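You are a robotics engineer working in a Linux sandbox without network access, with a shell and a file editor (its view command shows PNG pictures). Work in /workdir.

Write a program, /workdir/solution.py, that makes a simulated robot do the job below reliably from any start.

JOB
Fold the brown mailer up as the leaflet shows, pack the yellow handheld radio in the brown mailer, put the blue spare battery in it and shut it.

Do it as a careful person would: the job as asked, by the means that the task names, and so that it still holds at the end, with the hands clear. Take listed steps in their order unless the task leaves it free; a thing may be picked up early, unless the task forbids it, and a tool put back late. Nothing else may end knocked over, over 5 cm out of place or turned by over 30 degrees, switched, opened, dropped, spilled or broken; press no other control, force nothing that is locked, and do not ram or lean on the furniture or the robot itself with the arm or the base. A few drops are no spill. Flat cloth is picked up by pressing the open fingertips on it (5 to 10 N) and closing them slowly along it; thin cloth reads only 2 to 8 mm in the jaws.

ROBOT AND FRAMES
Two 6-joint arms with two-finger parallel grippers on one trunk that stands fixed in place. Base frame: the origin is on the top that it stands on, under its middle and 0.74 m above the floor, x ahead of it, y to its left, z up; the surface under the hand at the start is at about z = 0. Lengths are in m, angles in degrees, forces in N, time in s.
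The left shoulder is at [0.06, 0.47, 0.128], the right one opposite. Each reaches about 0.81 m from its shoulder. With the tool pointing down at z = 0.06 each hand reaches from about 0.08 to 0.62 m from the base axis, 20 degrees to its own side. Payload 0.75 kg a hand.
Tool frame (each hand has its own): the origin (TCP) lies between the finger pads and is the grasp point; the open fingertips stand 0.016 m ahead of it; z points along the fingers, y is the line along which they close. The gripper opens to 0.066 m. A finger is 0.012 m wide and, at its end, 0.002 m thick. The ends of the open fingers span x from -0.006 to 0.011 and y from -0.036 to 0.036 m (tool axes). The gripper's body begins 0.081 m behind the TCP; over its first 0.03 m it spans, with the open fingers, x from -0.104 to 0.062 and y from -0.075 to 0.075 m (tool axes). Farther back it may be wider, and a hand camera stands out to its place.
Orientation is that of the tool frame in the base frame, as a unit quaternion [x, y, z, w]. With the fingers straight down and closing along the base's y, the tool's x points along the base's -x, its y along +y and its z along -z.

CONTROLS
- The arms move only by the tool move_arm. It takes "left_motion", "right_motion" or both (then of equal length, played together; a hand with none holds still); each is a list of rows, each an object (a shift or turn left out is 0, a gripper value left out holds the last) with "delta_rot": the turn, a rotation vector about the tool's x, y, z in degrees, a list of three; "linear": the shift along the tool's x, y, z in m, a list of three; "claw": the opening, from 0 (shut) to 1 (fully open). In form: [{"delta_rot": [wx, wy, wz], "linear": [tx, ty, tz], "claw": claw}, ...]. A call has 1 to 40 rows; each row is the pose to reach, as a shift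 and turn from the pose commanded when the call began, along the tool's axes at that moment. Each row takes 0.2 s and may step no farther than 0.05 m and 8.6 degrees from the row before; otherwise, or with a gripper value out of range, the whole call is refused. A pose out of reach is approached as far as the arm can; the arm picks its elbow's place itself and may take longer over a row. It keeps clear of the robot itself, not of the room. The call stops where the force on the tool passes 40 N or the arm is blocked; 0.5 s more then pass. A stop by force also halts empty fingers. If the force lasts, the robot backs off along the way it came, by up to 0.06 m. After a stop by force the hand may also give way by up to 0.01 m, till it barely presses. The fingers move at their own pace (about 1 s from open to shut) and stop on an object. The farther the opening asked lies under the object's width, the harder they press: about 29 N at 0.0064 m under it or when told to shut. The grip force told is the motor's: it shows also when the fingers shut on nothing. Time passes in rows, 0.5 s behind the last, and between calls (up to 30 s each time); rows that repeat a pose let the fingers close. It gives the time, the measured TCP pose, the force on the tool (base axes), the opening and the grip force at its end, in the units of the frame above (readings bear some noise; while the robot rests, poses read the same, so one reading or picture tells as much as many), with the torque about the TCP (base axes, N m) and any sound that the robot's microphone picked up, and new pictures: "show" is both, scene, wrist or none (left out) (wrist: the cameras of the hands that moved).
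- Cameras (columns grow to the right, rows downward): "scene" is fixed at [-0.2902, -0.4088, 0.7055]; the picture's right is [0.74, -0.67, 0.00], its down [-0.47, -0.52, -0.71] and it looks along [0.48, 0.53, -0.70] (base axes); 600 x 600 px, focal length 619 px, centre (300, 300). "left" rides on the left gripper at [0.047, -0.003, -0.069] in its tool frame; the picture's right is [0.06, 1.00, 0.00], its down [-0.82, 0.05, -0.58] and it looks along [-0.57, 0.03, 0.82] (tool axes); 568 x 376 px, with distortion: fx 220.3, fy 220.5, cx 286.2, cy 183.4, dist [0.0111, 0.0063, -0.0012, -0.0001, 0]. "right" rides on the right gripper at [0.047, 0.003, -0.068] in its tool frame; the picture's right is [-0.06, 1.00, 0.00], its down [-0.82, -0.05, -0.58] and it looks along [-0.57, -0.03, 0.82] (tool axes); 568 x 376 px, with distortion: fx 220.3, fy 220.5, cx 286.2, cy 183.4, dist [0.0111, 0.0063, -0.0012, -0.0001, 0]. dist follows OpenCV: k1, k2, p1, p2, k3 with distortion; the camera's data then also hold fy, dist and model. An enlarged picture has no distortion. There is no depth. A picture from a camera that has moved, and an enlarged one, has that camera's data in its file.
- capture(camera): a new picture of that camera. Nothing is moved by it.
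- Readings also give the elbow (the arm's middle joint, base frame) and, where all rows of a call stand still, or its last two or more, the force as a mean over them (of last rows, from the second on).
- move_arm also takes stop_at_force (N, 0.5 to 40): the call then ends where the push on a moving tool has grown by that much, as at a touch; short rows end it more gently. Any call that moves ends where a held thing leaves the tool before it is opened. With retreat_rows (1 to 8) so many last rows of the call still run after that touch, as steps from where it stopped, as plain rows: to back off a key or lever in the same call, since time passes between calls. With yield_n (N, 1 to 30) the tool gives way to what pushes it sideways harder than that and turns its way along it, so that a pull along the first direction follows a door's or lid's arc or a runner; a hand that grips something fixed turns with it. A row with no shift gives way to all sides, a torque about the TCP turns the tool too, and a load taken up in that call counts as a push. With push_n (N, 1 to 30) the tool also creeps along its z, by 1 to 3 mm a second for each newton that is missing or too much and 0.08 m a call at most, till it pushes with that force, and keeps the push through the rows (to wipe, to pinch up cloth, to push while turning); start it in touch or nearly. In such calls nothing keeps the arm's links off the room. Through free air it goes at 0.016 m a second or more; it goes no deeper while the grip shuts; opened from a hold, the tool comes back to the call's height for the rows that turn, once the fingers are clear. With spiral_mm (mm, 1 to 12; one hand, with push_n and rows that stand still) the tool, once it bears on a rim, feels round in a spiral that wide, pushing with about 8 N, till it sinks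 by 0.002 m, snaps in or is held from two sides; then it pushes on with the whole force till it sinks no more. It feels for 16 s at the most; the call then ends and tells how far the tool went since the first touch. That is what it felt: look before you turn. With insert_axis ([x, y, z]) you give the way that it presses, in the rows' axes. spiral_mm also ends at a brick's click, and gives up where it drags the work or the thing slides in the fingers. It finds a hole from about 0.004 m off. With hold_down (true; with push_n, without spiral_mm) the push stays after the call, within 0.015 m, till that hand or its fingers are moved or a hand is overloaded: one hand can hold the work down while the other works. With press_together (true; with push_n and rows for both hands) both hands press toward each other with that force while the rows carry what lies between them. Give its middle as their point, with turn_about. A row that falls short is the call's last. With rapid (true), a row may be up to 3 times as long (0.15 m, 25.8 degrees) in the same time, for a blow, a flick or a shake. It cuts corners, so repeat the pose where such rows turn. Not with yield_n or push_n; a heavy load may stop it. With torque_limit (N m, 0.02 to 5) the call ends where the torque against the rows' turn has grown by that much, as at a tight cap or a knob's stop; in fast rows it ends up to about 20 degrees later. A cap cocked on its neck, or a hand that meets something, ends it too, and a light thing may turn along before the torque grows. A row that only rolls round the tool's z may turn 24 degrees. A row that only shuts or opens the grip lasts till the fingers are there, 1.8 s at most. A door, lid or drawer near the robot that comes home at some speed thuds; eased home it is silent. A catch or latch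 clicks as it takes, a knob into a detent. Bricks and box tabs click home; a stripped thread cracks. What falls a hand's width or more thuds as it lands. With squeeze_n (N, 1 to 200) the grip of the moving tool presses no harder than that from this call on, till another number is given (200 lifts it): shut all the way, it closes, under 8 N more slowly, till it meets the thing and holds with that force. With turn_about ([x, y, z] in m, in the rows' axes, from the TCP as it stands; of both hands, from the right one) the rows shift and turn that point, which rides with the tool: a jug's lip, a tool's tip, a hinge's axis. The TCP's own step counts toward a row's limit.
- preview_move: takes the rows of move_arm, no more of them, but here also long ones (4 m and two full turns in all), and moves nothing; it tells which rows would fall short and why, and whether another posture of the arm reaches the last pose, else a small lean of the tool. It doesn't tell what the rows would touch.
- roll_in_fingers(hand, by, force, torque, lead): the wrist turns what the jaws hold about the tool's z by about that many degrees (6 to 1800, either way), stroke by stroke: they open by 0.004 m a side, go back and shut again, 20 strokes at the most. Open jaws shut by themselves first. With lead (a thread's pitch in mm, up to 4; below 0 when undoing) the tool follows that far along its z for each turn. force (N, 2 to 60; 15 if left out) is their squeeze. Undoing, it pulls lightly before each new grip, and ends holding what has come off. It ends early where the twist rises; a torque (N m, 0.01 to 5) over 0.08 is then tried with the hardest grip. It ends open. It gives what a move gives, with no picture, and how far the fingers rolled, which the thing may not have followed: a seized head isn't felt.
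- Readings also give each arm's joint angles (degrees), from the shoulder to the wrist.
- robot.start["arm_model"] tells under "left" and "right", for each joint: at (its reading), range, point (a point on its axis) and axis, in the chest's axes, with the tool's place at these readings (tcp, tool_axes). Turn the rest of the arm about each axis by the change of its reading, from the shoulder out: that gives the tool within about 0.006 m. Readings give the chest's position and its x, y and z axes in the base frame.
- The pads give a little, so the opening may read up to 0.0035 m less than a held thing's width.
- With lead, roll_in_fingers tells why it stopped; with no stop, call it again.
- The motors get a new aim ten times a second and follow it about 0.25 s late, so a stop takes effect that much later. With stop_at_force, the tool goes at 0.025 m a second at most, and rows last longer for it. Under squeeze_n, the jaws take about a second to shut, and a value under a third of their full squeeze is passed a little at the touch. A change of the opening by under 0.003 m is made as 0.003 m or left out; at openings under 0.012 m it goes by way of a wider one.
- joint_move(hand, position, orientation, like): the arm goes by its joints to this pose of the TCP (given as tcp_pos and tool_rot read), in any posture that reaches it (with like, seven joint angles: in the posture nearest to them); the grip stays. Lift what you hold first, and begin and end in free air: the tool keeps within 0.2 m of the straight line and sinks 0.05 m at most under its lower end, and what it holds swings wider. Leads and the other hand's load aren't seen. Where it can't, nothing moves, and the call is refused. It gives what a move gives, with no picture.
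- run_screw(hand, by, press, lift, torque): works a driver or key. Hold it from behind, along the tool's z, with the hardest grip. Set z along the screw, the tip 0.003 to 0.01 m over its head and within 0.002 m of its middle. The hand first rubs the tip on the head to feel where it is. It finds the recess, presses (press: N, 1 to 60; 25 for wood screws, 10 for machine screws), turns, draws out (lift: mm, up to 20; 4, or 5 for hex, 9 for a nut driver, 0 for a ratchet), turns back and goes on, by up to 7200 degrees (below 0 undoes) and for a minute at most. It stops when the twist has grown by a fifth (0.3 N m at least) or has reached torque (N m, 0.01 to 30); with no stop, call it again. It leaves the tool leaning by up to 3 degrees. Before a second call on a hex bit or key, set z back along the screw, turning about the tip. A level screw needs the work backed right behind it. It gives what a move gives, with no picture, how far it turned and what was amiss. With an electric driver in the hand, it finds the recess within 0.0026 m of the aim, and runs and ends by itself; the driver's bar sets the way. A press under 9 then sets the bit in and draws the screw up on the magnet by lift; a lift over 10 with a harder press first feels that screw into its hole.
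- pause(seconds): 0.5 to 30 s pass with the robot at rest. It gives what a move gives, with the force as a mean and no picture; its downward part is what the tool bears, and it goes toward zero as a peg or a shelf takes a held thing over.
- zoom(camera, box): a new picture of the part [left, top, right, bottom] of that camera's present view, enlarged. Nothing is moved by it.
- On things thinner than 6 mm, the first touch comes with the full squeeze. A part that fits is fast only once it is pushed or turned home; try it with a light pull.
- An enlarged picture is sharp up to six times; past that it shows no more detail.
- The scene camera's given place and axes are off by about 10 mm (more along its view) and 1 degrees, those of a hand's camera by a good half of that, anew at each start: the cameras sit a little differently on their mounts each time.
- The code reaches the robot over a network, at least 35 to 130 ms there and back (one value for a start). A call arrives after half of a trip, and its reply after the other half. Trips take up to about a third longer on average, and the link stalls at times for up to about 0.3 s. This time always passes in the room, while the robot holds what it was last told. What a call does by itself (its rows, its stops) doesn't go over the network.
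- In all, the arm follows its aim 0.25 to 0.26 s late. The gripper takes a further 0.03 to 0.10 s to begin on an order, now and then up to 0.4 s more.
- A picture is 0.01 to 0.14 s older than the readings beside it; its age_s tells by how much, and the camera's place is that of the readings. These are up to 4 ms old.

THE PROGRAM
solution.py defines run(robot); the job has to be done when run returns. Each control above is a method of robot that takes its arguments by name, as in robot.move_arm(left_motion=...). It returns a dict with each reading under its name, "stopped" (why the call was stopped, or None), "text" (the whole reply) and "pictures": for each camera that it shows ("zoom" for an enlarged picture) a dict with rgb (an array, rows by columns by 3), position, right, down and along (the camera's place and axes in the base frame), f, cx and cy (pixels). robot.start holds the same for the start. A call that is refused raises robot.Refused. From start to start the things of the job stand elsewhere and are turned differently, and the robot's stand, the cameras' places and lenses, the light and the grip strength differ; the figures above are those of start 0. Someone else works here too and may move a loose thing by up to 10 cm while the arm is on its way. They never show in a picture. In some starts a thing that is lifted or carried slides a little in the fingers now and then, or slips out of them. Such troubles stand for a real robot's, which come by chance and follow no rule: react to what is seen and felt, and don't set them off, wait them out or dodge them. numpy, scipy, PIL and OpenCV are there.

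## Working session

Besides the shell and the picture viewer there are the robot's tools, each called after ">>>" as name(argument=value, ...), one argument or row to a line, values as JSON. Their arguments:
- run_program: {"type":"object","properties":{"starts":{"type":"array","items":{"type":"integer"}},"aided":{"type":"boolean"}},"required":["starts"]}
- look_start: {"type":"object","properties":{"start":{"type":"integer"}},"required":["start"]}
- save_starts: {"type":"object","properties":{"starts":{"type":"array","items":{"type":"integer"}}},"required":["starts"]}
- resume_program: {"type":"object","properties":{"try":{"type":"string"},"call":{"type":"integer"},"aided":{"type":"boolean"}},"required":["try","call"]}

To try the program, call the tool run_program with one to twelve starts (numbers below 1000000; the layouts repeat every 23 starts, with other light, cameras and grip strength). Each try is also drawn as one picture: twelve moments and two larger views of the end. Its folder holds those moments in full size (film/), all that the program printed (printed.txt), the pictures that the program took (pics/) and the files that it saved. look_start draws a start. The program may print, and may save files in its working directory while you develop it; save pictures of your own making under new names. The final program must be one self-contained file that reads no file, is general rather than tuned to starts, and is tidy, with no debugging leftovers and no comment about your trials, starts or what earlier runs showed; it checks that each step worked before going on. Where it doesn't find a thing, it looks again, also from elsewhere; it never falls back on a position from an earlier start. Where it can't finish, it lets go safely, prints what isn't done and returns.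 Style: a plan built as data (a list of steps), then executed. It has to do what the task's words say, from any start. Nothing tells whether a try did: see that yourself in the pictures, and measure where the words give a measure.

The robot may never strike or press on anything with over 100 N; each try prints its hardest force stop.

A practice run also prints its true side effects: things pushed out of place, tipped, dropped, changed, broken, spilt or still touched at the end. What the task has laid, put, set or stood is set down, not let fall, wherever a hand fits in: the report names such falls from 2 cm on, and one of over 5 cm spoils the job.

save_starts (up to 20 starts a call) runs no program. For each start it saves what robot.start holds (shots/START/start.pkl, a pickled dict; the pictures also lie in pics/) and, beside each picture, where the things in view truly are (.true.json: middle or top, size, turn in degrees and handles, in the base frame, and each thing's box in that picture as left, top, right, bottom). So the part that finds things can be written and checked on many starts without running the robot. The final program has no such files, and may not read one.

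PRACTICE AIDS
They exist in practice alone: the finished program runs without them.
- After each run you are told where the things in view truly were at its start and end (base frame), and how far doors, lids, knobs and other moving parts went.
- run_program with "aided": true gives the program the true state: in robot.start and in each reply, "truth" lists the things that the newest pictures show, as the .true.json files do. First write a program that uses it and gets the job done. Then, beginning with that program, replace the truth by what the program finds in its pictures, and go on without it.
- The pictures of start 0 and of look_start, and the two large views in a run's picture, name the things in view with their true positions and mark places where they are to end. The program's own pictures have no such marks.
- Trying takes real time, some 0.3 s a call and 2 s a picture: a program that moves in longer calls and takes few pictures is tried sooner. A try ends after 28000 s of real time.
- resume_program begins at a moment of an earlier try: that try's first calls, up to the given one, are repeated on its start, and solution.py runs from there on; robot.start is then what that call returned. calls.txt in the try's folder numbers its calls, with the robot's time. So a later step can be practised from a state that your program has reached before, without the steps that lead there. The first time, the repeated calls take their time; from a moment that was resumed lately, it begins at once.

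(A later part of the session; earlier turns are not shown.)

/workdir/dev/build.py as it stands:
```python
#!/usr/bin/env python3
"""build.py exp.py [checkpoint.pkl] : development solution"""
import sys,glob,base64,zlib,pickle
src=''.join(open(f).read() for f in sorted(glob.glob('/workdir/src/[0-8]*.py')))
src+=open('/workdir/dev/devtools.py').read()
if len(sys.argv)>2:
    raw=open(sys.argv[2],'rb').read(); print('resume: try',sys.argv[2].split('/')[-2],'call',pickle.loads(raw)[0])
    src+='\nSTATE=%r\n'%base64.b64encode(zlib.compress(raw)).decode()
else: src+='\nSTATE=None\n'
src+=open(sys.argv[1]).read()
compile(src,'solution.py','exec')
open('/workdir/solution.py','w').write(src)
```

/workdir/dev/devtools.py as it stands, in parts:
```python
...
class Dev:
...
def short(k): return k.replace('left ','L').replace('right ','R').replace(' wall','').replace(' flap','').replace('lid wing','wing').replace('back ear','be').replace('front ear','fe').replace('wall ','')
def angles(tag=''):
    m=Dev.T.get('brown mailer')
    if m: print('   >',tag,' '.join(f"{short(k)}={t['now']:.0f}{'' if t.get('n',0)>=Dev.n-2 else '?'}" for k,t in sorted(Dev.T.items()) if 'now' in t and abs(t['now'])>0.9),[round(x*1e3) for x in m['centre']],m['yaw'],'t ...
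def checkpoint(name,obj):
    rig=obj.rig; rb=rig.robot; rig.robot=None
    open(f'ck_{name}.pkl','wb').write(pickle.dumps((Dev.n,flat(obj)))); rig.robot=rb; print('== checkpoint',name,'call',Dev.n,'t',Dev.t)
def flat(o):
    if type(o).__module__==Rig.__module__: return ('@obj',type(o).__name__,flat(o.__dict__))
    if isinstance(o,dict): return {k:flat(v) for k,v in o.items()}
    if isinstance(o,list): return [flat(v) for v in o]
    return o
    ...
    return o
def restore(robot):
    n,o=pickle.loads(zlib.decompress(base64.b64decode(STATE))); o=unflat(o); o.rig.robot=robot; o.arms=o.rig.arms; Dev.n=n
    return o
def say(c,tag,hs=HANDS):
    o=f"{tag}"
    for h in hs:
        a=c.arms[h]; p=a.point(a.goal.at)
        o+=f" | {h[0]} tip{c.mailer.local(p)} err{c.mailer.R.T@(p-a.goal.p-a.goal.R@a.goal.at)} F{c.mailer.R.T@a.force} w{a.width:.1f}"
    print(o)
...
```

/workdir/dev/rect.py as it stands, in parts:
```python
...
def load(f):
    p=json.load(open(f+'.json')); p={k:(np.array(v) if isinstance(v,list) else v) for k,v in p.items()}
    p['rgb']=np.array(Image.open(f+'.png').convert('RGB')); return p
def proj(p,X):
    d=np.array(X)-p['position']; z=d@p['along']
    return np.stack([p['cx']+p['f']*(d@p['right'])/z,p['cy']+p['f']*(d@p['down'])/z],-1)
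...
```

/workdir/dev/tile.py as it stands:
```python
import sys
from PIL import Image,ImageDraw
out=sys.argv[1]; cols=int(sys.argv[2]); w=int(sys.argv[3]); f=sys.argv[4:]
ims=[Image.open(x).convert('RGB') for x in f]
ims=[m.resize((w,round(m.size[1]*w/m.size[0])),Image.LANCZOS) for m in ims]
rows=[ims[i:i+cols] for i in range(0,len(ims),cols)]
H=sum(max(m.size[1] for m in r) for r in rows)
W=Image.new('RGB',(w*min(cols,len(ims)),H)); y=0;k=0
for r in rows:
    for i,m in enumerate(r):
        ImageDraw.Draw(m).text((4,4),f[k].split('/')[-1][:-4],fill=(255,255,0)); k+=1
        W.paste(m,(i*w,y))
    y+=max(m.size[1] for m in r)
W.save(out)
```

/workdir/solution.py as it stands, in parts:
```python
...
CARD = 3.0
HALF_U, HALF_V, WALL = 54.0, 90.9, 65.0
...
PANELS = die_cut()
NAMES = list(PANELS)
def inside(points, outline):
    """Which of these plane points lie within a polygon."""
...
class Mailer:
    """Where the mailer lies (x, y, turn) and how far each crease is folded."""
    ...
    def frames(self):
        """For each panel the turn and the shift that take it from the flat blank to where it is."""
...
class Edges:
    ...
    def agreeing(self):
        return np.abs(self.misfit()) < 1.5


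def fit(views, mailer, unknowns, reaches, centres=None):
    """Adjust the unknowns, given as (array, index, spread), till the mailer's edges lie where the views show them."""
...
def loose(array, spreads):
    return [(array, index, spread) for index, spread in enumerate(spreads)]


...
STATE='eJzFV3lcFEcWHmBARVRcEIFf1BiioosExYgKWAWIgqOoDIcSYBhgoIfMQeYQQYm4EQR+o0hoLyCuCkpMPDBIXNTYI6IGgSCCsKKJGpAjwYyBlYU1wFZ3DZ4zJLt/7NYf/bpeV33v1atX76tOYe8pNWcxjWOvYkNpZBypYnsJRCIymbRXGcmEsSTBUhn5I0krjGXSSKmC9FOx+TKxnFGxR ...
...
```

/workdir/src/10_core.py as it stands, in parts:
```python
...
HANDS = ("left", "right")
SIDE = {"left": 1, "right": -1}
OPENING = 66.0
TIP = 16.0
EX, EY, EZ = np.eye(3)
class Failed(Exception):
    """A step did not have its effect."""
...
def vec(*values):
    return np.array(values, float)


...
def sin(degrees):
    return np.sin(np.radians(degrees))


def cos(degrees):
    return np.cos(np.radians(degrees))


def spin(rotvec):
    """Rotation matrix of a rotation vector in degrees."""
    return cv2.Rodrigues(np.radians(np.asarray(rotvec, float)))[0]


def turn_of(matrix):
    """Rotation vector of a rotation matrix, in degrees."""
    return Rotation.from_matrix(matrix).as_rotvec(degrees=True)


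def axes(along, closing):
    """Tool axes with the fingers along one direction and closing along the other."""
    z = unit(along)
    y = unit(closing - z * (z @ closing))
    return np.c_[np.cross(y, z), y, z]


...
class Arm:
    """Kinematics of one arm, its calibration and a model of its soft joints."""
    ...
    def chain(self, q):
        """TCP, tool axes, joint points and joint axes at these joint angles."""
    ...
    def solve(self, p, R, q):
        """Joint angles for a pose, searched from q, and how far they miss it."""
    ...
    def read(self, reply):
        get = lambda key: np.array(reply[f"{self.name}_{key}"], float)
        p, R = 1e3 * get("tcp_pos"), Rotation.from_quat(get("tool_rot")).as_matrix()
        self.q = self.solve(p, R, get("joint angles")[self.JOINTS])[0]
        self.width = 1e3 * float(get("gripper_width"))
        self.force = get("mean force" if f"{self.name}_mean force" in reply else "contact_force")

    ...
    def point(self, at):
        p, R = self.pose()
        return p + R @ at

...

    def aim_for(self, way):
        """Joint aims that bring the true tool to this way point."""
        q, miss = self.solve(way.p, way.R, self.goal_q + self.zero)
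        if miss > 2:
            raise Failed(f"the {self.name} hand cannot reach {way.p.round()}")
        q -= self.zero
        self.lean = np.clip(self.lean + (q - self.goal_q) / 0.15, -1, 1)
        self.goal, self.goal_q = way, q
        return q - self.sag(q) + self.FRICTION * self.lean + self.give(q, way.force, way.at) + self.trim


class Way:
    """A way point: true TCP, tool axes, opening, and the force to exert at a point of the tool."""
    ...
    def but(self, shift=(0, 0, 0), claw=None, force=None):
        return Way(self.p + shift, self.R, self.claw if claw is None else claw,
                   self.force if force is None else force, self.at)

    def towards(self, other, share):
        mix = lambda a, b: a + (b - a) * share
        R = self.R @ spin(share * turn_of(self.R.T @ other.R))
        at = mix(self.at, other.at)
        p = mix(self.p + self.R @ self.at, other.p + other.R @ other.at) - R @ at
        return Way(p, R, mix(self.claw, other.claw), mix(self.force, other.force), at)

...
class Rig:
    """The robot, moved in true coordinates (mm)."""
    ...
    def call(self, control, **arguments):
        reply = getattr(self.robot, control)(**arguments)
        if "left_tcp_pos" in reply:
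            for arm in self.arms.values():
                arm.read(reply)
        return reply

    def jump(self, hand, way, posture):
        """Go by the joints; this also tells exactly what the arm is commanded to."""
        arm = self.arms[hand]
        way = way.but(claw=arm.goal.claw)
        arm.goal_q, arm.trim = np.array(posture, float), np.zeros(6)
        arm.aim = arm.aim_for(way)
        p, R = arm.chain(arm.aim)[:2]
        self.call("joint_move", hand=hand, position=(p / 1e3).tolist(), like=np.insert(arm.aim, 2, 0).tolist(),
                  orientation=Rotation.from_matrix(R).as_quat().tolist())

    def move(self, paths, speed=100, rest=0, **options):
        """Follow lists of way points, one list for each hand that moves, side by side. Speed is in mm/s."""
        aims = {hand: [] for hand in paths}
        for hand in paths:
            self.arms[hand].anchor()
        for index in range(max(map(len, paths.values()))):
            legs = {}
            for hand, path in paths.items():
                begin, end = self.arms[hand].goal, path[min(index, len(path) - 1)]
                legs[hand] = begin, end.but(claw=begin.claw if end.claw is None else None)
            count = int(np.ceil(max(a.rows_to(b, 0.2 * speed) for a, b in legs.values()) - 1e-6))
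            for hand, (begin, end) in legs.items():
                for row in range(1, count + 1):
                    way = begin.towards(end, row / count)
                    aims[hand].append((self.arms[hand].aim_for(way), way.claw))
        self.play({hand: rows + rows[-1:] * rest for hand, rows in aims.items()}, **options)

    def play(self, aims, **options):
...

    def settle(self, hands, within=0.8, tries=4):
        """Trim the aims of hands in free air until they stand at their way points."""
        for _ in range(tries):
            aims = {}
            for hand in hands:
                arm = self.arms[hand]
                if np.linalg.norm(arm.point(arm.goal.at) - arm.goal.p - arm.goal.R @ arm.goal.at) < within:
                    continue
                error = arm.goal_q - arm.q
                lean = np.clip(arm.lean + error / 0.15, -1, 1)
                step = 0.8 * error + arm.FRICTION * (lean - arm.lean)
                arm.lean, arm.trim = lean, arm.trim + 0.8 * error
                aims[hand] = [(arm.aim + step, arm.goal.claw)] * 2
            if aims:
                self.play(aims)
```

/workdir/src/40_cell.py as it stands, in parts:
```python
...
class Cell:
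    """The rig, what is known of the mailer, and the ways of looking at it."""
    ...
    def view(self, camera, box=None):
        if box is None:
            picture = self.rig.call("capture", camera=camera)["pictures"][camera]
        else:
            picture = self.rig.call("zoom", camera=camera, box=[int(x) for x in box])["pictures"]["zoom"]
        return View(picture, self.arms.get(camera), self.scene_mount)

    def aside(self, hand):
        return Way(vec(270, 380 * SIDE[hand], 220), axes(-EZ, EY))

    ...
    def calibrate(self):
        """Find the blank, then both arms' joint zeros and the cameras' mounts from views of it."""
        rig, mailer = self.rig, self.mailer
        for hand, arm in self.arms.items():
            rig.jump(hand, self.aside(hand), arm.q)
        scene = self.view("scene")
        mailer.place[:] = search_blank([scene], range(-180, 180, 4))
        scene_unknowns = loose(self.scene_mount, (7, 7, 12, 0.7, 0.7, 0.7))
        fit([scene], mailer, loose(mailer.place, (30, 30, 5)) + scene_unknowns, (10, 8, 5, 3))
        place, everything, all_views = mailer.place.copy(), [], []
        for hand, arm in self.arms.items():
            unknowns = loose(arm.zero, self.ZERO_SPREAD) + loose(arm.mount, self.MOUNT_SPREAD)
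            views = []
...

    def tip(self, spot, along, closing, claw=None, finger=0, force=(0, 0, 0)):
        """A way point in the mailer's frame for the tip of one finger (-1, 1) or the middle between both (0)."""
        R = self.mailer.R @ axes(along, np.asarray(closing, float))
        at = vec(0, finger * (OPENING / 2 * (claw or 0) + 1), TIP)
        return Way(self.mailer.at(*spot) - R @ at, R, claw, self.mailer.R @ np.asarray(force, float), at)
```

>>> resume_program(
  try="016_start14",
  call=40,
  aided=true,
)

```text
start 14: the program ran to its end; ended at 359 s after 41 calls; force stops 0; side effects: parcel is still touched; picture: runs/018_start14/film.png
truly, at the start (base frame, m): brown mailer middle [0.156, 0.147, 0.002], turned -92.0 degrees; yellow handheld radio middle [0.136, -0.223, 0.021], turned -86.0 degrees; brown mailer inside top [0.16, 0.147, 0.003], turned -92.0 degrees; blue spare battery middle [0.035, -0.221, 0.019], turned -93.0 degrees; brown mailer lid middle [0.327, 0.141, 0.002], turned to -0.0 degrees (shut 90.0, open 0.0); brown mailer back wall middle [0.242, 0.144, 0.002], turned to -0.0 degrees (shut 90.0, open 0.0); brown mailer left lid wing middle [0.331, 0.244, 0.002], turned to 0.0 degrees (shut 90.0, open 0.0); brown mailer left back ear middle [0.245, 0.255, 0.002], turned to 0.0 degrees (shut 90.0, open 0.0); brown mailer tuck flap middle [0.408, 0.138, 0.002], turned to -0.0 degrees (shut 90.0, open 0.0); brown mailer right lid wing middle [0.323, 0.037, 0.002], turned to 0.0 degrees (shut 90.0, open 0.0); brown mailer right back ear middle [0.237, 0.033, 0.002], turned to 0.0 degrees (shut 90.0, open 0.0); brown mailer left outer wall middle [0.161, 0.271, 0.002], turned to -0.0 degrees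 (shut 90.0, open 0.0); brown mailer left wall top middle [0.162, 0.307, 0.002], turned to 0.0 degrees (shut 90.0, open 0.0); brown mailer right inner wall middle [0.148, -0.047, 0.002], turned to 0.0 degrees (shut 90.0, open 0.0); mailer leaflet middle [0.565, -0.026, 0.133], turned -82.0 degrees; brown mailer right outer wall middle [0.151, 0.024, 0.002], turned to -0.0 degrees (shut 90.0, open 0.0)
truly, at the end (base frame, m): brown mailer middle [0.16, 0.149, 0.002], turned -94.0 degrees; yellow handheld radio middle [0.136, -0.223, 0.021], turned -86.0 degrees; brown mailer inside top [0.164, 0.149, 0.003], turned -94.0 degrees; blue spare battery middle [0.035, -0.221, 0.019], turned -93.0 degrees; brown mailer front wall middle [0.099, 0.154, 0.033], turned to 77.8 degrees (shut 90.0, open 0.0); brown mailer back wall middle [0.246, 0.142, 0.002], turned to 0.0 degrees (shut 90.0, open 0.0); brown mailer right outer wall middle [0.15, 0.026, 0.002], turned to 0.0 degrees (shut 90.0, open 0.0); brown mailer right back ear middle [0.236, 0.032, 0.002], turned to 0.0 degrees (shut 90.0, open 0.0); brown mailer right front ear middle [0.091, 0.043, 0.032], turned to 0.0 degrees (shut 90.0, open 0.0); brown mailer right wall top middle [0.148, -0.01, 0.002], turned to -0.0 degrees (shut 90.0, open 0.0); brown mailer left outer wall middle [0.169, 0.272, 0.002], turned to 0.1 degrees (shut 90.0, open 0.0); brown mailer right inner wall middle [0.145, -0.045, 0.002], turned to -0.0 degrees (shut 90.0, open 0.0); brown mailer lid middle [0.331, 0.136, 0.002], turned to -0.0 degrees (shut 90.0, open 0.0); brown mailer right lid wing middle [0.323, 0.033, 0.002], turned to 0.0 degrees (shut 90.0, open 0.0); brown mailer left back ear middle [0.253, 0.254, 0.002], turned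 to 0.0 degrees (shut 90.0, open 0.0); brown mailer left wall top middle [0.172, 0.308, 0.002], turned to -0.1 degrees (shut 90.0, open 0.0)
truly, parts that move: brown mailer lid turns from 90 (shut) to 0 (open) degrees: -0 at the start, -0 to 0.1 on the way, -0 at the end; brown mailer back wall turns from 90 (shut) to 0 (open) degrees: -0 at the start, -0 to -0 on the way, 0 at the end; brown mailer left lid wing turns from 90 (shut) to 0 (open) degrees: 0 at the start, 0 to 0 on the way, 0 at the end; brown mailer left back ear turns from 90 (shut) to 0 (open) degrees: 0 at the start, 0 to 0 on the way, 0 at the end; brown mailer tuck flap turns from 90 (shut) to 0 (open) degrees: -0 at the start, -0 to -0 on the way, -0 at the end; brown mailer right lid wing turns from 90 (shut) to 0 (open) degrees: 0 at the start, 0 to 0 on the way, 0 at the end; brown mailer right back ear turns from 90 (shut) to 0 (open) degrees: 0 at the start, 0 to 0 on the way, 0 at the end; brown mailer left outer wall turns from 90 (shut) to 0 (open) degrees: -0 at the start, -0 to 0.7 on the way, 0.1 at the end
   > held 0 front=129 [159, 149, 2] -94.0 tilt 0
   > free front=66 [159, 149, 2] -94.0 tilt 0
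   > held 5 front=130 [159, 149, 2] -94.0 tilt 0
   > free front=76 [159, 149, 2] -94.0 tilt 0
   > held 10 front=128 [159, 149, 2] -94.0 tilt 0
   > free front=76 [159, 149, 2] -94.0 tilt 0
   > held 15 front=131 [159, 149, 2] -94.0 tilt 0
   > free front=78 [159, 149, 2] -94.0 tilt 0
   > held 30 front=131 [160, 149, 2] -94.0 tilt 0
   > free front=78 [160, 149, 2] -94.0 tilt 0
   > held 60 front=130 [160, 149, 2] -94.0 tilt 0
   > free front=78 [160, 149, 2] -94.0 tilt 0
   > held 60 front=130 [160, 149, 2] -94.0 tilt 0
   > free front=78 [160, 149, 2] -94.0 tilt 0
   > later front=78 [160, 149, 2] -94.0 tilt 0
   > later front=78 [160, 149, 2] -94.0 tilt 0
== checkpoint set call 81 t 358.4
```

```bash
cd /workdir && cat dev/rect.py | head -30; ls shots/12 shots/12/pics; python3 dev/tile.py tmp/a.png 3 500 shots/{12,8,21,1,9,16}/pics/000_scene.png
```

```text
import json,numpy as np,cv2
from PIL import Image
def load(f):
    p=json.load(open(f+'.json')); p={k:(np.array(v) if isinstance(v,list) else v) for k,v in p.items()}
    p['rgb']=np.array(Image.open(f+'.png').convert('RGB')); return p
def proj(p,X):
    d=np.array(X)-p['position']; z=d@p['along']
    return np.stack([p['cx']+p['f']*(d@p['right'])/z,p['cy']+p['f']*(d@p['down'])/z],-1)
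def rect(p,c,yaw,u0,u1,v0,v1,s):
    a=np.radians(yaw+90); eu=np.array([np.cos(a),np.sin(a),0]); ev=np.array([-np.sin(a),np.cos(a),0])
    U,V=np.meshgrid(np.arange(u0,u1,1/s),np.arange(v1,v0,-1/s))
    X=np.array([c[0],c[1],0.003])+U[...,None]*eu/1e3+V[...,None]*ev/1e3
    m=proj(p,X).astype(np.float32)-0.5
    return cv2.remap(p['rgb'],m[...,0],m[...,1],cv2.INTER_CUBIC)
if __name__=='__main__':
    ims=[]
    for k in (4,6):
        p=load(f'runs/005_start7/pics/00{k}_zoom')
        im=rect(p,[0.153,0.131],-57,-140,300,-250,30,4).astype(np.float32)
        ims.append(im)
    im=np.where(ims[1].min(2,keepdims=True)>0,ims[1],ims[0]).astype(np.uint8)
    for u in range(-140,300,20):
        x=(u+140)*4; cv2.line(im,(x,0),(x,im.shape[0]),(0,0,255) if u%100==0 else (255,255,255),1) if u%100==0 else cv2.line(im,(x,0),(x,20),(255,255,255),1); cv2.putText(im,str(u),(x+2,30),0,0.45,(255,255,0),1)
    for v in range(-240,30,20):
        y=(30-v)*4; cv2.line(im,(0,y),(im.shape[1] if v%100==0 else 20,y),(0,0,255),1); cv2.putText(im,str(v),(22,y+4),0,0.45,(255,255,0),1)
    Image.fromarray(im).save('tmp/a.png')
shots/12:
pics
start.pkl

shots/12/pics:
000_left.json
000_left.png
000_left.true.json
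000_right.json
000_right.png
000_right.true.json
000_scene.json
000_scene.png
000_scene.true.json
```

View /workdir/tmp/a.png

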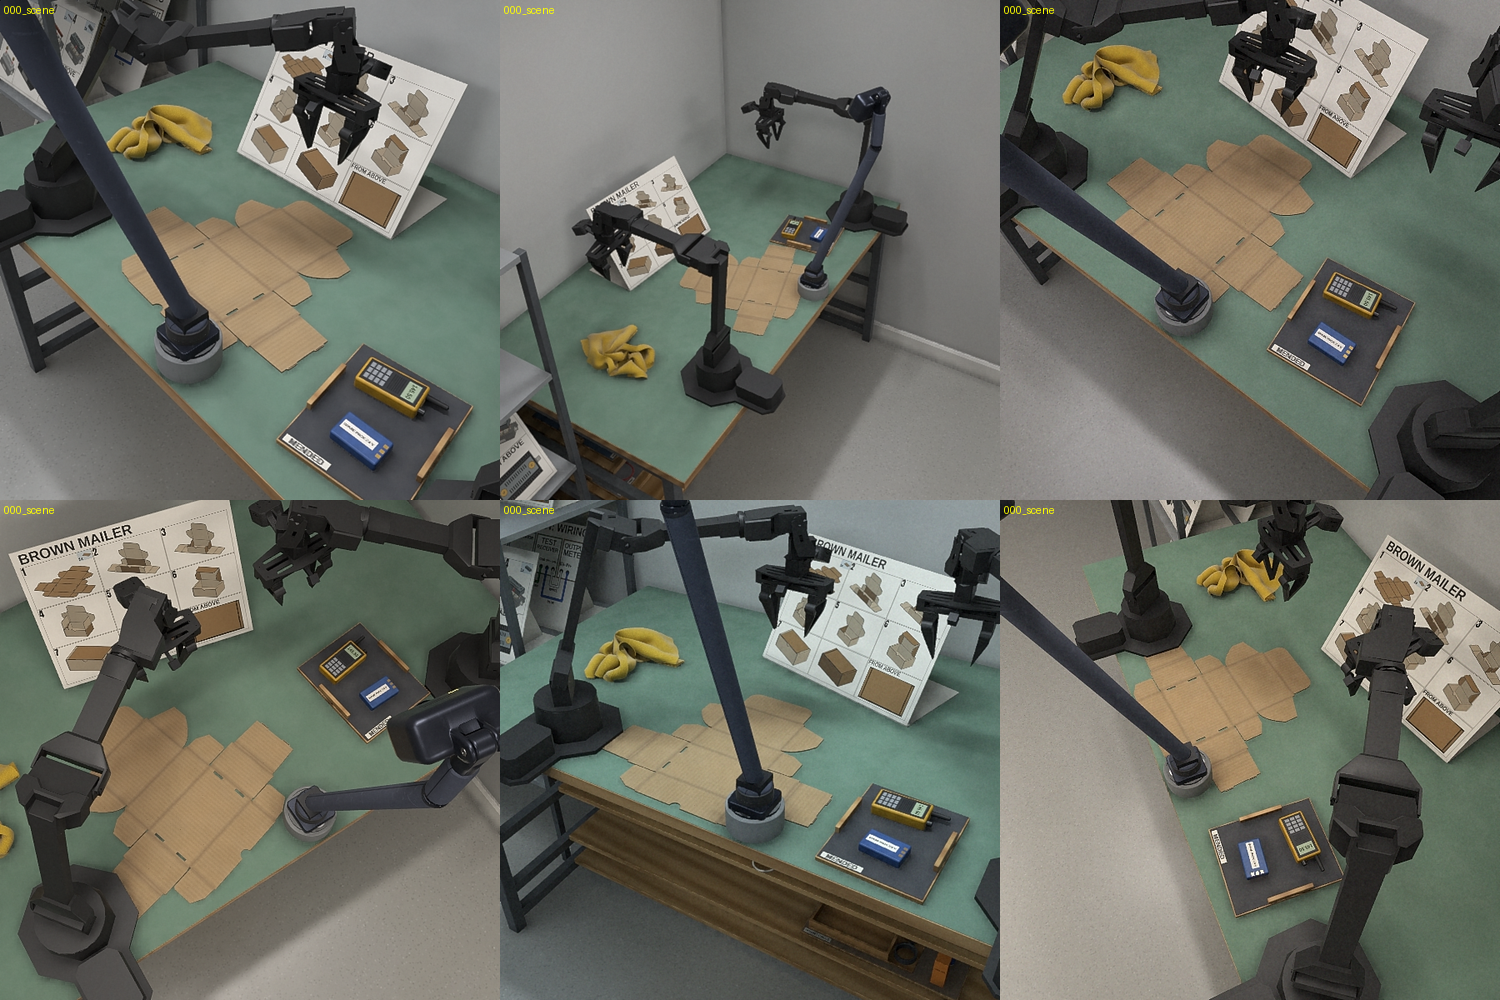

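```bash
cd /workdir && cat > dev/top.py <<'E'
import sys,json; sys.path.insert(0,'dev')
from rect import *
out=[]
for s in sys.argv[1:]:
    p=load(f'shots/{s}/pics/000_scene')
    X,Y=np.meshgrid(np.arange(-120,560,1.4),np.arange(520,-380,-1.4))
    m=proj(p,np.stack([X,Y,0*X],-1)/1e3).astype(np.float32)-.5
    im=cv2.remap(p['rgb'],m[...,0],m[...,1],cv2.INTER_CUBIC)
    px=lambda x,y:(int((x+120)/1.4),int((520-y)/1.4))
    for x in range(-100,560,100):
        for y in range(-300,520,100): cv2.drawMarker(im,px(x,y),(255,0,0) if x==y==0 else (255,255,255),0,8)
    cv2.circle(im,px(0,0),int(45/1.4),(255,0,0),1); cv2.circle(im,px(60,470),int(100/1.4),(255,0,0),1)
    out.append(im)
Image.fromarray(np.hstack(out)).save('tmp/a.png')
E
python3 dev/top.py 12 1 21
```

```text
(no output)
```

View /workdir/tmp/a.png

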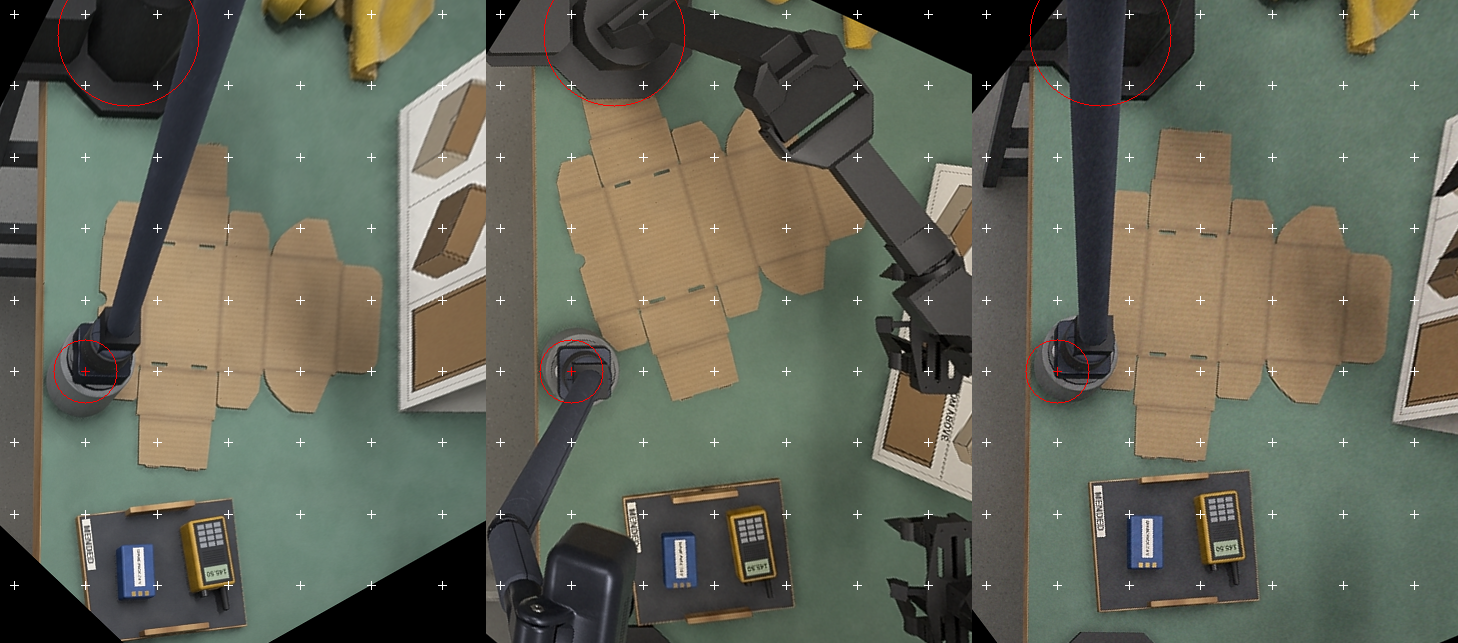

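```bash
cd /workdir && python3 - <<'E'
s=open('src/10_core.py').read()
s=s.replace('''def axes(along, closing):''','''def heading(azimuth):
    return vec(cos(azimuth), sin(azimuth), 0)


def axes(along, closing):''')
s=s.replace('''    def aim_for(self, way):
        """Joint aims that bring the true tool to this way point."""
        q, miss = self.solve(way.p, way.R, self.goal_q + self.zero)
        if miss > 2:
            raise Failed(f"the {self.name} hand cannot reach {way.p.round()}")
        q -= self.zero
        self.lean''','''    def posture(self, way, near=None):
        """Joint readings at a way point: with the elbow up and the wrist bent down, or near the given ones."""
        if near is None:
            wrist, side = way.p - 220 * way.R[:, 2] - self.points[0], SIDE[self.name]
            waist = -side * np.degrees(np.arctan2(wrist[1], wrist[0]))
            yaw = side * (np.degrees(np.arctan2(way.R[1, 1], way.R[0, 1])) - 90)
            near = vec(waist, 10, 100, 0, 70, (waist + yaw + 180) % 360 - 180)
        q, miss = self.solve(way.p, way.R, near + self.zero)
        if miss > 2:
            raise Failed(f"the {self.name} hand cannot reach {way.p.round()}")
        return q - self.zero

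    def aim_for(self, way, q):
        """Joint aims that bring the joints to q and the tool to press as the way point says."""
        self.lean''')
s=s.replace('''        arm.goal_q, arm.trim = np.array(posture, float), np.zeros(6)
        arm.aim = arm.aim_for(way)
''','''        arm.trim = np.zeros(6)
        arm.aim = arm.aim_for(way, arm.posture(way))
''').replace('def jump(self, hand, way, posture):','def jump(self, hand, way):')
s=s.replace('''                for row in range(1, count + 1):
                    way = begin.towards(end, row / count)
                    aims[hand].append((self.arms[hand].aim_for(way), way.claw))
        self.play({hand: rows + rows[-1:] * rest for hand, rows in aims.items()}, **options)
''','''                arm = self.arms[hand]
                for row in range(1, count + 1):
                    way = begin.towards(end, row / count)
                    aims[hand].append((arm.aim_for(way, arm.posture(way, arm.goal_q)), way.claw))
        self.play({hand: rows + rows[-1:] * rest for hand, rows in aims.items()}, **options)

    def swing(self, paths, rest=0):
        """Go briskly through way points in free air, joint by joint."""
        aims = {}
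        for hand, path in paths.items():
            arm, aims[hand] = self.arms[hand], []
            arm.trim = np.zeros(6)
            for way in path:
                way = way.but(claw=arm.goal.claw if way.claw is None else None)
                begin, end = arm.goal_q, arm.posture(way)
                poses = [arm.chain(q)[:2] for q in np.linspace(begin, end, 9)]
                count = max(np.abs(end - begin).max() / 14, *(
                    8 * max(np.linalg.norm(p1 - p0) / 55, np.linalg.norm(turn_of(R0.T @ R1)) / 16)
                    for (p0, R0), (p1, R1) in zip(poses, poses[1:])))
                for q in np.linspace(begin, end, int(count) + 2)[1:]:
                    aims[hand].append((arm.aim_for(way, q), way.claw))
        count = max(map(len, aims.values())) + rest
        self.play({hand: rows + rows[-1:] * (count - len(rows)) for hand, rows in aims.items()}, rapid=True)
''')
s=s.replace('''    def towards(self''','''    def back(self, distance):
        """The same, drawn back along the fingers and pressing on nothing."""
        return self.but(-distance * self.R[:, 2], force=(0, 0, 0))

    def towards(self''')
s=s.replace("def settle(self, hands, within=0.8, tries=4):","def settle(self, hands, within=1.2, tries=2):")
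open('src/10_core.py','w').write(s)
s=open('src/40_cell.py').read()
s=s.replace("rig.jump(hand, self.aside(hand), arm.q)","rig.jump(hand, self.aside(hand))")
a=s.index('    def tip(self')
s=s[:a]+'''    def tip(self, spot, lean, closing, claw=0, finger=0, force=(0, 0, 0)):
        """A way point in the mailer's frame for the tip of one finger (-1, 1) or the middle between both (0).

        lean is the azimuth to which the wrist leans and by how much, closing the azimuth of the tool's y.
        """
        along = -sin(lean[1]) * heading(lean[0]) - cos(lean[1]) * EZ
        R = self.mailer.R @ axes(along, spin(lean[1] * np.cross(EZ, heading(lean[0]))) @ heading(closing))
        at = vec(0, finger * (OPENING / 2 * claw + 1), TIP)
        return Way(self.mailer.at(*spot) - R @ at, R, claw, self.mailer.R @ np.asarray(force, float), at)

    def locate(self, cameras, panels=(), slack=5):
        """Measure the mailer's place and the folds of these panels."""
        views = [self.view(camera) for camera in cameras]
        unknowns = loose(self.mailer.place, (slack, slack, slack / 2.5))
        unknowns += [(self.mailer.folds, index, 10 if name in panels else 1) for index, name in enumerate(NAMES) if index]
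        edges, spread = fit(views, self.mailer, unknowns, (20, 12, 8, 4, 3))
        return edges, spread
'''
open('src/40_cell.py','w').write(s)
E
cat > src/50_fold.py <<'E'


# ---------------------------------------------------------------- folding

class Hinge:
    """A crease along the table: a point of it, and the azimuth in which its panel lies when flat."""

    def __init__(self, u, v, azimuth):
        self.point, self.out = vec(u, v, CARD / 2), heading(azimuth)

    def turned(self, angle, vector):
        return spin(angle * np.cross(self.out, EZ)) @ vector

    def at(self, angle, radius, off=0.0):
        """The point at this radius, and this far off the panel's middle on its outer side."""
        return self.point + self.turned(angle, radius * self.out - off * EZ)

    def push(self, angle, force):
        return self.turned(angle, force * EZ)


def resting(angle):
    """How far a crease stays folded after it was held at this angle."""
    return 0.64 * (angle - 12)


class Folder(Cell):
    """The moves that make a box of the blank."""

    def approach(self, ways, clear=70):
        """Bring hands from free air to just short of these way points."""
        self.rig.swing({hand: [way.back(clear), way.back(12)] for hand, way in ways.items()})

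    def leave(self, hands, clear=70):
        self.rig.move({hand: [self.arms[hand].goal.back(0), self.arms[hand].goal.back(clear)] for hand in hands}, speed=150)

    def retire(self, hands=HANDS):
        """Stand clear on the hands' own sides, looking at the mailer."""
        self.rig.swing({hand: [self.post(hand)] for hand in hands}, rest=1)

    def post(self, hand):
        side = SIDE[hand]
        return self.tip((-10, side * 170, 140), (side * 90, 10), 90 - side * 90, claw=1)

    def drag(self, goal, u, v):
        """Slide the mailer to a place with a fingertip of each hand on it."""
        grips = {hand: self.tip((u, side * v, CARD + 0.5), (side * 90, 12 - 8 * side), 90, force=(0, 0, -7))
                 for hand, side in SIDE.items()}
        self.approach(grips)
        self.rig.move({hand: [way.back(0), way] for hand, way in grips.items()}, speed=50)
        begin, paths = self.mailer.place.copy(), {hand: [] for hand in HANDS}
        for share in np.linspace(0, 1, 5)[1:]:
            self.mailer.place[:] = begin + share * (goal - begin)
            for hand, way in grips.items():
                paths[hand].append(way.but(self.mailer.at(u, SIDE[hand] * v, CARD + 0.5) - way.p - way.R @ way.at))
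        self.rig.move(paths, speed=70, rest=1)
        left, right = (self.arms[hand].point(grips[hand].at) for hand in HANDS)
        self.mailer.place[2] = np.degrees(np.arctan2(*(left - right)[1::-1])) - 90
        self.mailer.place[:2] = ((left + right) / 2 - self.mailer.R @ vec(u, 0, 0))[:2]
        self.leave(HANDS)

    def crack(self, hand, holder, hinge, radius, facing, closing, preload, angle):
        """Lift a flat panel by the grip of a finger pad on its edge, far enough for it to stay off the table."""
        normal, finger = heading(facing), -round(cos(facing - closing) * -1)
        def edge(fold, out=0.0, force=(0, 0, 0)):
            return self.tip(hinge.at(fold, radius, 0.8) + (out + 1) * normal, (facing, 10), closing, 1, finger, force)
        other = OTHER[hand]
        self.approach({hand: edge(0, 7), other: holder})
        self.rig.settle([hand])
        braced = holder.but(force=holder.force + self.mailer.R @ normal * preload / 4)
        self.rig.move({hand: [edge(0, 6, (0, 0, -3)), edge(0, 0, -3 * normal - 3 * EZ), edge(0, 0, -preload * normal - 3 * EZ)],
                       other: [holder, holder, braced]}, speed=35)
        arm = self.arms[hand]
        radius += np.clip((self.mailer.R @ hinge.out) @ (arm.point(arm.goal.at) - arm.goal.p - arm.goal.R @ arm.goal.at), -4, 4)
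        say(self, 'edge')
        self.rig.move({hand: [edge(fold, 0, hinge.turned(fold, 2 * EZ - preload * (1 - (fold / angle) ** 2 / 3) * normal))
                              for fold in np.linspace(0, angle, 6)[1:]]}, speed=1.1 * radius)
        say(self, 'lifted', [hand])
        self.rig.move({hand: [edge(angle), edge(angle - 5, 25)], other: [holder]}, speed=100)

    def crack_back(self):
        holder = self.tip((15, 10, CARD + 0.5), (120, 20), 90, force=(0, 0, -16))
        self.crack("right", holder, Hinge(HALF_U, -92, 0), 158.4, -20, 160, 8, 42)
        self.mailer["back"] = 14
        self.leave(["left"])

    def raise_back(self):
        hinge = Hinge(HALF_U, -95, 0)
        holder = self.tip((-85, 40, CARD + 0.5), (150, 33), 60, force=(0, 0, -16))
        def finger(angle, radius, off, v, tilt, force=0.0):
            return self.tip(hinge.at(angle, radius, off) + (v + 95) * EY, (-20, tilt), 160, force=hinge.push(angle, force))
        self.rig.swing({"right": [finger(10, 200, 0, -112, 48), finger(4, 175, 0, -105, 48)],
                        "left": [holder.back(70), holder.back(12)]})
        self.rig.move({"left": [holder.back(0), holder], "right": [finger(3, 160, 0, -100, 48), finger(3, 145, 0, -95, 48)]}, speed=60)
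        path = [finger(angle, 138, 3 + 20 * np.tan(np.radians(max(0, 60 - angle))), -92, 48, 1) for angle in range(20, 91, 10)]
        self.mailer["back"] = 90
        self.rig.move({"right": path}, speed=130)
        say(self, 'up'); self.view('scene'); angles()
        path = [finger(92, 110, 3, -60, 48, 1), finger(95, 55, 3, -30, 48, 2)]
        path += [finger(angle, 55, 3, -30, 48 - (angle - 95) * 0.4, 3) for angle in range(105, 136, 10)]
        self.mailer["back"] = 135
        self.rig.move({"right": path}, speed=80)
        say(self, 'over'); self.view('scene'); angles()
        self.rig.call("pause", seconds=6)
        self.mailer["back"] = resting(135)
        self.rig.move({"right": [finger(angle, 55, 3, -30, 48) for angle in (115, 95, 75)] + [finger(70, 55, 3, -30, 48).back(40)]}, speed=120)
        self.leave(HANDS, 50)

    def crack_front(self):
        holder = self.tip((5, -45, CARD + 0.5), (-90, 30), 180, force=(0, 0, -18))
        self.crack("left", holder, Hinge(-HALF_U, 28, 180), 64.8, 180, 0, 13, 36)
        self.mailer["front"] = 8

    def raise_front(self):
        hinge = Hinge(-HALF_U, 30, 180)
        def finger(angle, radius, off, tilt, force=0.0):
            return self.tip(hinge.at(angle, radius, off), (180, tilt), 0, force=hinge.push(angle, force))
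        self.rig.move({"left": [finger(15, 85, 0, 40), finger(1, 75, 0, 40), finger(1, 60, 0, 40)]}, speed=80)
        path = [finger(angle, 53, 3 + 12 * np.tan(np.radians(max(0, 60 - angle))), 40, 1 + angle / 60) for angle in range(25, 136, 10)]
        self.mailer["front"] = 135
        self.rig.move({"left": path}, speed=70)
        say(self, 'over'); self.view('scene'); angles()
        self.rig.call("pause", seconds=6)
        self.mailer["front"] = resting(135)
        self.rig.move({"left": [finger(angle, 53, 3, 40) for angle in (115, 95, 70)]}, speed=120)
        self.leave(HANDS)
E
sed -i 's/^SIDE = .*/&\nOTHER = {"left": "right", "right": "left"}/' src/10_core.py
cat > dev/dry.py <<'E'
"""dry.py [-v]: run solution.py kinematically from its STATE; prints joint ranges and clearances per move"""
import sys,pickle
from scipy.spatial import cKDTree
exec(open('/workdir/solution.py').read())
def box(lo,hi,s=8):
    g=np.stack(np.meshgrid(*[np.linspace(a,b,max(2,int((b-a)/s)+1)) for a,b in zip(lo,hi)]),-1).reshape(-1,3)
    return g[((g==np.array(lo))|(g==np.array(hi))).any(1)]
PARTS={'rail':box((-22,-75,-111),(22,75,-81)),'mount':box((-104,-25,-125),(0,25,-81)),'cam':box((25,-25,-111),(65,25,-62)),'wrist':box((-35,-35,-225),(35,35,-111),12)}
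def cloud(arm,q,claw):
    p,R,pts,_=arm.chain(q+arm.zero); F=[]
    for d in range(18,98,6):
        w=min(28,6+d*.34); t=min(27,2+d*.36)
        for s in(1,-1): F+=[(x,s*(33*claw+y),16-d) for x in np.linspace(-w,w,7) for y in(0,t)]
    C={k:v@R.T+p for k,v in {**PARTS,'finger':np.array(F)}.items()}
    C['arm']=np.array([pts[2]+(pts[4]-pts[2])*k+o for k in np.linspace(0,1,12) for o in np.vstack([np.eye(3),-np.eye(3)])*30])
    return C
G=np.stack(np.meshgrid(np.arange(-120,283,4.),np.arange(-228,229,4.)),-1).reshape(-1,2)
PP=[(lambda g:np.c_[g,np.full(len(g),1.5)])(G[inside(G,p[3])]) for p in PANELS.values()]
OWN=np.concatenate([[i]*len(p) for i,p in enumerate(PP)])
class Mock:
    def __getattr__(s,k):
        def f(**a):
            if k=='pause': Dev.t+=a['seconds']
            return {'text':'','stopped':None}
        return f
VERB='-v' in sys.argv; last={}
def play(self,aims,**o):
    import inspect
    who=[f.function for f in inspect.stack()[1:5] if f.function not in('move','swing','<module>')][:2]
    m=CELL[0].mailer; n=len(next(iter(aims.values()))); best={}; now=np.r_[m.place,m.folds]; was=last.get('m',now); last['m']=now
    Q={h:np.array(LOG[h][-n:] if len(LOG[h])>=n else LOG[h]+LOG[h][-1:]*(n-len(LOG[h]))) if LOG[h] else None for h in aims}
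    for i in range(n):
        t=Mailer(); x=was+(now-was)*(i+1)/n if not o.get('rapid') else now; t.place,t.folds=x[:3],x[3:]
        tree=cKDTree(np.vstack([p@R.T+s for p,R,s in zip(PP,*t.frames())]))
        C={h:cloud(a,Q[h][i] if Q.get(h) is not None else a.goal_q,aims[h][i][1] if h in aims else a.goal.claw) for h,a in self.arms.items()}
        A={h:np.vstack(list(c.values())) for h,c in C.items()}
        d={'hands':cKDTree(A['left']).query(A['right'],distance_upper_bound=99)[0].min()}
        for h,c in C.items():
            d[h[0]+'.post']=np.hypot(A[h][:,0]+.08*A[h][:,2],A[h][:,1]).min()-25; d[h[0]+'.table']=min(v[:,2].min() for k,v in c.items() if k!='finger'); d[h[0]+'.leaflet']=.85*(435-(A[h][:,0]-.6*A[h][:,2]).max())
            d[h[0]+'.base']=np.where(A[h][:,2]<150,np.hypot(A[h][:,0]-60,np.abs(A[h][:,1])-470)-60,99).min()
            for k,v in c.items():
                dd,ii=tree.query(v,distance_upper_bound=12)
                for j in np.flatnonzero(dd<(4 if k=='finger' else 9)):
                    key=f"{h[0]}.{k}/{short(NAMES[OWN[ii[j]]])}"; d[key]=min(d.get(key,99),dd[j]-1.5)
        for k,v in d.items(): best[k]=min(best.get(k,99),v)
    bad={k:round(v) for k,v in best.items() if v<15}
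    for h in aims:
        a=self.arms[h]; R=np.array([a.aim]+[r[0] for r in aims[h]]); P=[a.chain(q)[:2] for q in R]; k=3 if o.get('rapid') else 1
        if max(np.linalg.norm(b[0]-c[0]) for b,c in zip(P,P[1:]))>48*k or max(np.linalg.norm(turn_of(b[1].T@c[1])) for b,c in zip(P,P[1:]))>8.4*k: bad[h[0]+'.ROW']=1
        if R[:,4].min()<20: bad[h[0]+'.wristangle']=round(R[:,4].min())
        if R[:,2].min()<25 or R[:,2].max()>160: bad[h[0]+'.elbow']=(round(R[:,2].min()),round(R[:,2].max()))
        if np.abs(R[:,5]).max()>165: bad[h[0]+'.rotate']=round(np.abs(R[:,5]).max())
        if np.abs(np.diff(R,axis=0)).max()>16: bad[h[0]+'.jstep']=round(np.abs(np.diff(R,axis=0)).max())
        a.aim=R[-1]; a.q=a.goal_q.copy(); a.width=66*a.goal.claw
    for h in LOG: LOG[h].clear()
    Dev.t+=.2*n+.6
    if VERB or bad: print(f'  {Dev.t:.0f}s',*who,n,str(bad).replace("'",""),*([f"{h[0]}{self.arms[h].q.round().astype(int)}" for h in aims] if VERB else []))
LOG={h:[] for h in HANDS}; _af=Arm.aim_for
def af(self,way,q): LOG[self.name].append(q); return _af(self,way,q)
Arm.aim_for=af; CELL=[]; _res=restore
def restore(r): CELL.append(_res(r)); return CELL[0]
Dev.t=0
Rig.play=play; Cell.view=lambda *a,**k:None; Cell.locate=lambda *a,**k:None; say=lambda c,t,h=0:None; checkpoint=lambda *a:None; zoom=lambda *a:None; look=lambda *a,**k:None; DRY=True
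run(Mock()); print('time',round(Dev.t))
E
cat >> dev/devtools.py <<'E'
DRY=False
def look(c,tag,panels=(),cams=('left','right','scene'),slack=5,keep=True):
    was=c.mailer.place.copy(); wf=c.mailer.folds.copy(); e,s=c.locate(cams,panels,slack); m=c.mailer
    print('  look',tag,was,'->',m.place,' '.join(f"{short(n)}={m[n]:.0f}±{s[2+NAMES.index(n)]:.0f}" for n in panels),[(int(x.agreeing().sum()),x.expected) for x in e]); angles()
    if not keep: m.place[:]=was; m.folds[:]=wf
E
sed -i 's/def restore(robot):/def restore(robot,cls=None):/; s/o.arms=o.rig.arms; Dev.n=n/o.arms=o.rig.arms; Dev.n=n; o.__class__=[v for v in globals().values() if isinstance(v,type) and issubclass(v,Cell)][-1]/' dev/devtools.py
cat > dev/e8.py <<'E'
def run(robot):
    c=restore(robot)
    c.drag(vec(143,140,-20),85,100); c.retire(); look(c,'S1',slack=8)
    c.crack_back(); look(c,'cracked',['back','lid'])
    c.raise_back(); c.retire(); look(c,'back',['back','lid']); checkpoint('back',c)
    c.drag(vec(250,135,0),-10,120); c.retire(); look(c,'S2',['back','lid'],slack=8)
    c.crack_front(); look(c,'cracked',['front'])
    c.raise_front(); c.retire(); look(c,'front',['front','back','lid']); checkpoint('front',c)
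E
python3 dev/build.py dev/e8.py runs/011_start14/ck_cal.pkl; python3 dev/dry.py -v
```

```text
resume: try 011_start14 call 29
  3s approach drag 11 {} l[ 50  -1 133   0  45  43] r[67 30 88 13 43 70]
  4s drag run 3 {} l[ 50   1 133   0  42  43] r[67 31 87 13 42 70]
  6s drag run 5 {} l[ 53   7 125   0  44  45] r[72 25 98 12 37 75]
  7s leave drag 4 {} l[ 52  -2 120  -1  58  46] r[ 71  15 100  11  45  75]
  10s retire run 10 {r.post: -5} l[ 43 -30 133   6  73 -72] r[88 12 88  0 70 26]
  12s approach crack 11 {} r[58 37 72 14 69 11] l[ 72  -1 137   4  24  43]
  14s crack crack_back 4 {} r[59 38 72 14 68 12] l[ 72   1 137   4  22  42]
  15s crack crack_back 5 {} r[63 32 62 14 83 19]
  17s crack crack_back 3 {} r[60 31 66 14 81 15] l[ 72   1 137   4  22  42]
  18s leave crack_back 4 {} l[ 71 -13 136   2  37  44]
  20s raise_back run 6 {r.leaflet: 1} r[ 39  42  77  53  76 -24] l[112 -11 155 -62  33 108]
  21s raise_back run 4 {r.leaflet: 10} l[110  -8 155 -67  30 112] r[ 43  42  79  54  73 -23]
  24s raise_back run 12 {r.finger/Rwing: 0} r[59 24 84 55 70 -2]
  27s raise_back run 11 {l.mount/tuck: -1} r[69 42 65 37 65 14]
  35s raise_back run 7 {l.mount/tuck: -1} r[55 39 69 54 73 -5]
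  36s leave raise_back 3 {} l[118 -21 154 -51  42  99] r[51 37 67 53 79 -4]
  40s retire run 14 {r.post: -5, r.finger/lid: 0, r.finger/Rwing: 0, r.finger/tuck: -1, r.rail/tuck: 2, r.mount/tuck: 0} l[ 43 -30 133   6  73 -72] r[88 12 88  0 70 26]
  42s approach drag 10 {r.post: -10, l.mount/Lwing: 0, r.mount/Rwing: 1} l[ 60  -9 142   1  44  34] r[ 88  23  99  -6  39 121]
  43s drag run 3 {l.mount/Lwing: -1, r.post: -6, r.mount/Rwing: 1} l[ 60  -7 143   1  41  34] r[ 88  25  99  -7  37 121]
  47s drag run 13 {l.mount/Lwing: -1, r.post: 6, r.mount/Rwing: 3, l.mount/lid: -1} l[ 48   0 135   1  43  22] r[68 27 95  4 37 94]
  48s leave drag 4 {l.mount/lid: 0, l.mount/Lwing: 0, l.mount/tuck: 3} l[ 48 -10 129   0  58  23] r[68 17 97  4 45 94]
  51s retire run 10 {} l[ 36 -24 129   5  69 -59] r[ 64  16  83   8  72 -20]
  53s approach crack 7 {r.rail/Rwing: 0} l[ 81   4 126 -17  48  -4] r[ 65  35  82  24  36 -32]
  54s crack crack_front 6 {hands: 9, r.rail/Rwing: -1, r.rail/lid: 1} l[ 79   6 126 -17  45  -5] r[ 65  37  81  24  35 -32]
  56s crack crack_front 5 {hands: 11, r.rail/Rwing: 0, r.rail/lid: 1} l[ 77   2 123 -16  53  -9]
  57s crack crack_front 3 {hands: 11, r.rail/Rwing: 0, r.rail/lid: 1} l[ 82   1 125 -16  52  -4] r[ 65  37  81  24  35 -32]
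  59s raise_front run 8 {r.rail/Rwing: 0, r.rail/lid: 1} l[103  14 129 -52  57  44]
  62s raise_front run 12 {hands: 12, r.rail/Rwing: 0, r.rail/lid: 1, r.cam/Rfe: 2, r.finger/front: 0, r.finger/Rfe: 1} l[ 85   7 129 -56  53  28]
  70s raise_front run 3 {r.rail/Rwing: 0, r.rail/lid: 1, r.cam/Rfe: 7} l[ 96   5 128 -51  60  32]
  71s leave raise_front 4 {r.rail/Rwing: 0, r.rail/lid: 1} l[104   0 123 -45  72  29] r[ 64  26  87  23  40 -32]
  73s retire run 8 {} l[ 36 -24 129   5  69 -59] r[ 64  16  83   8  72 -20]
time 73
```

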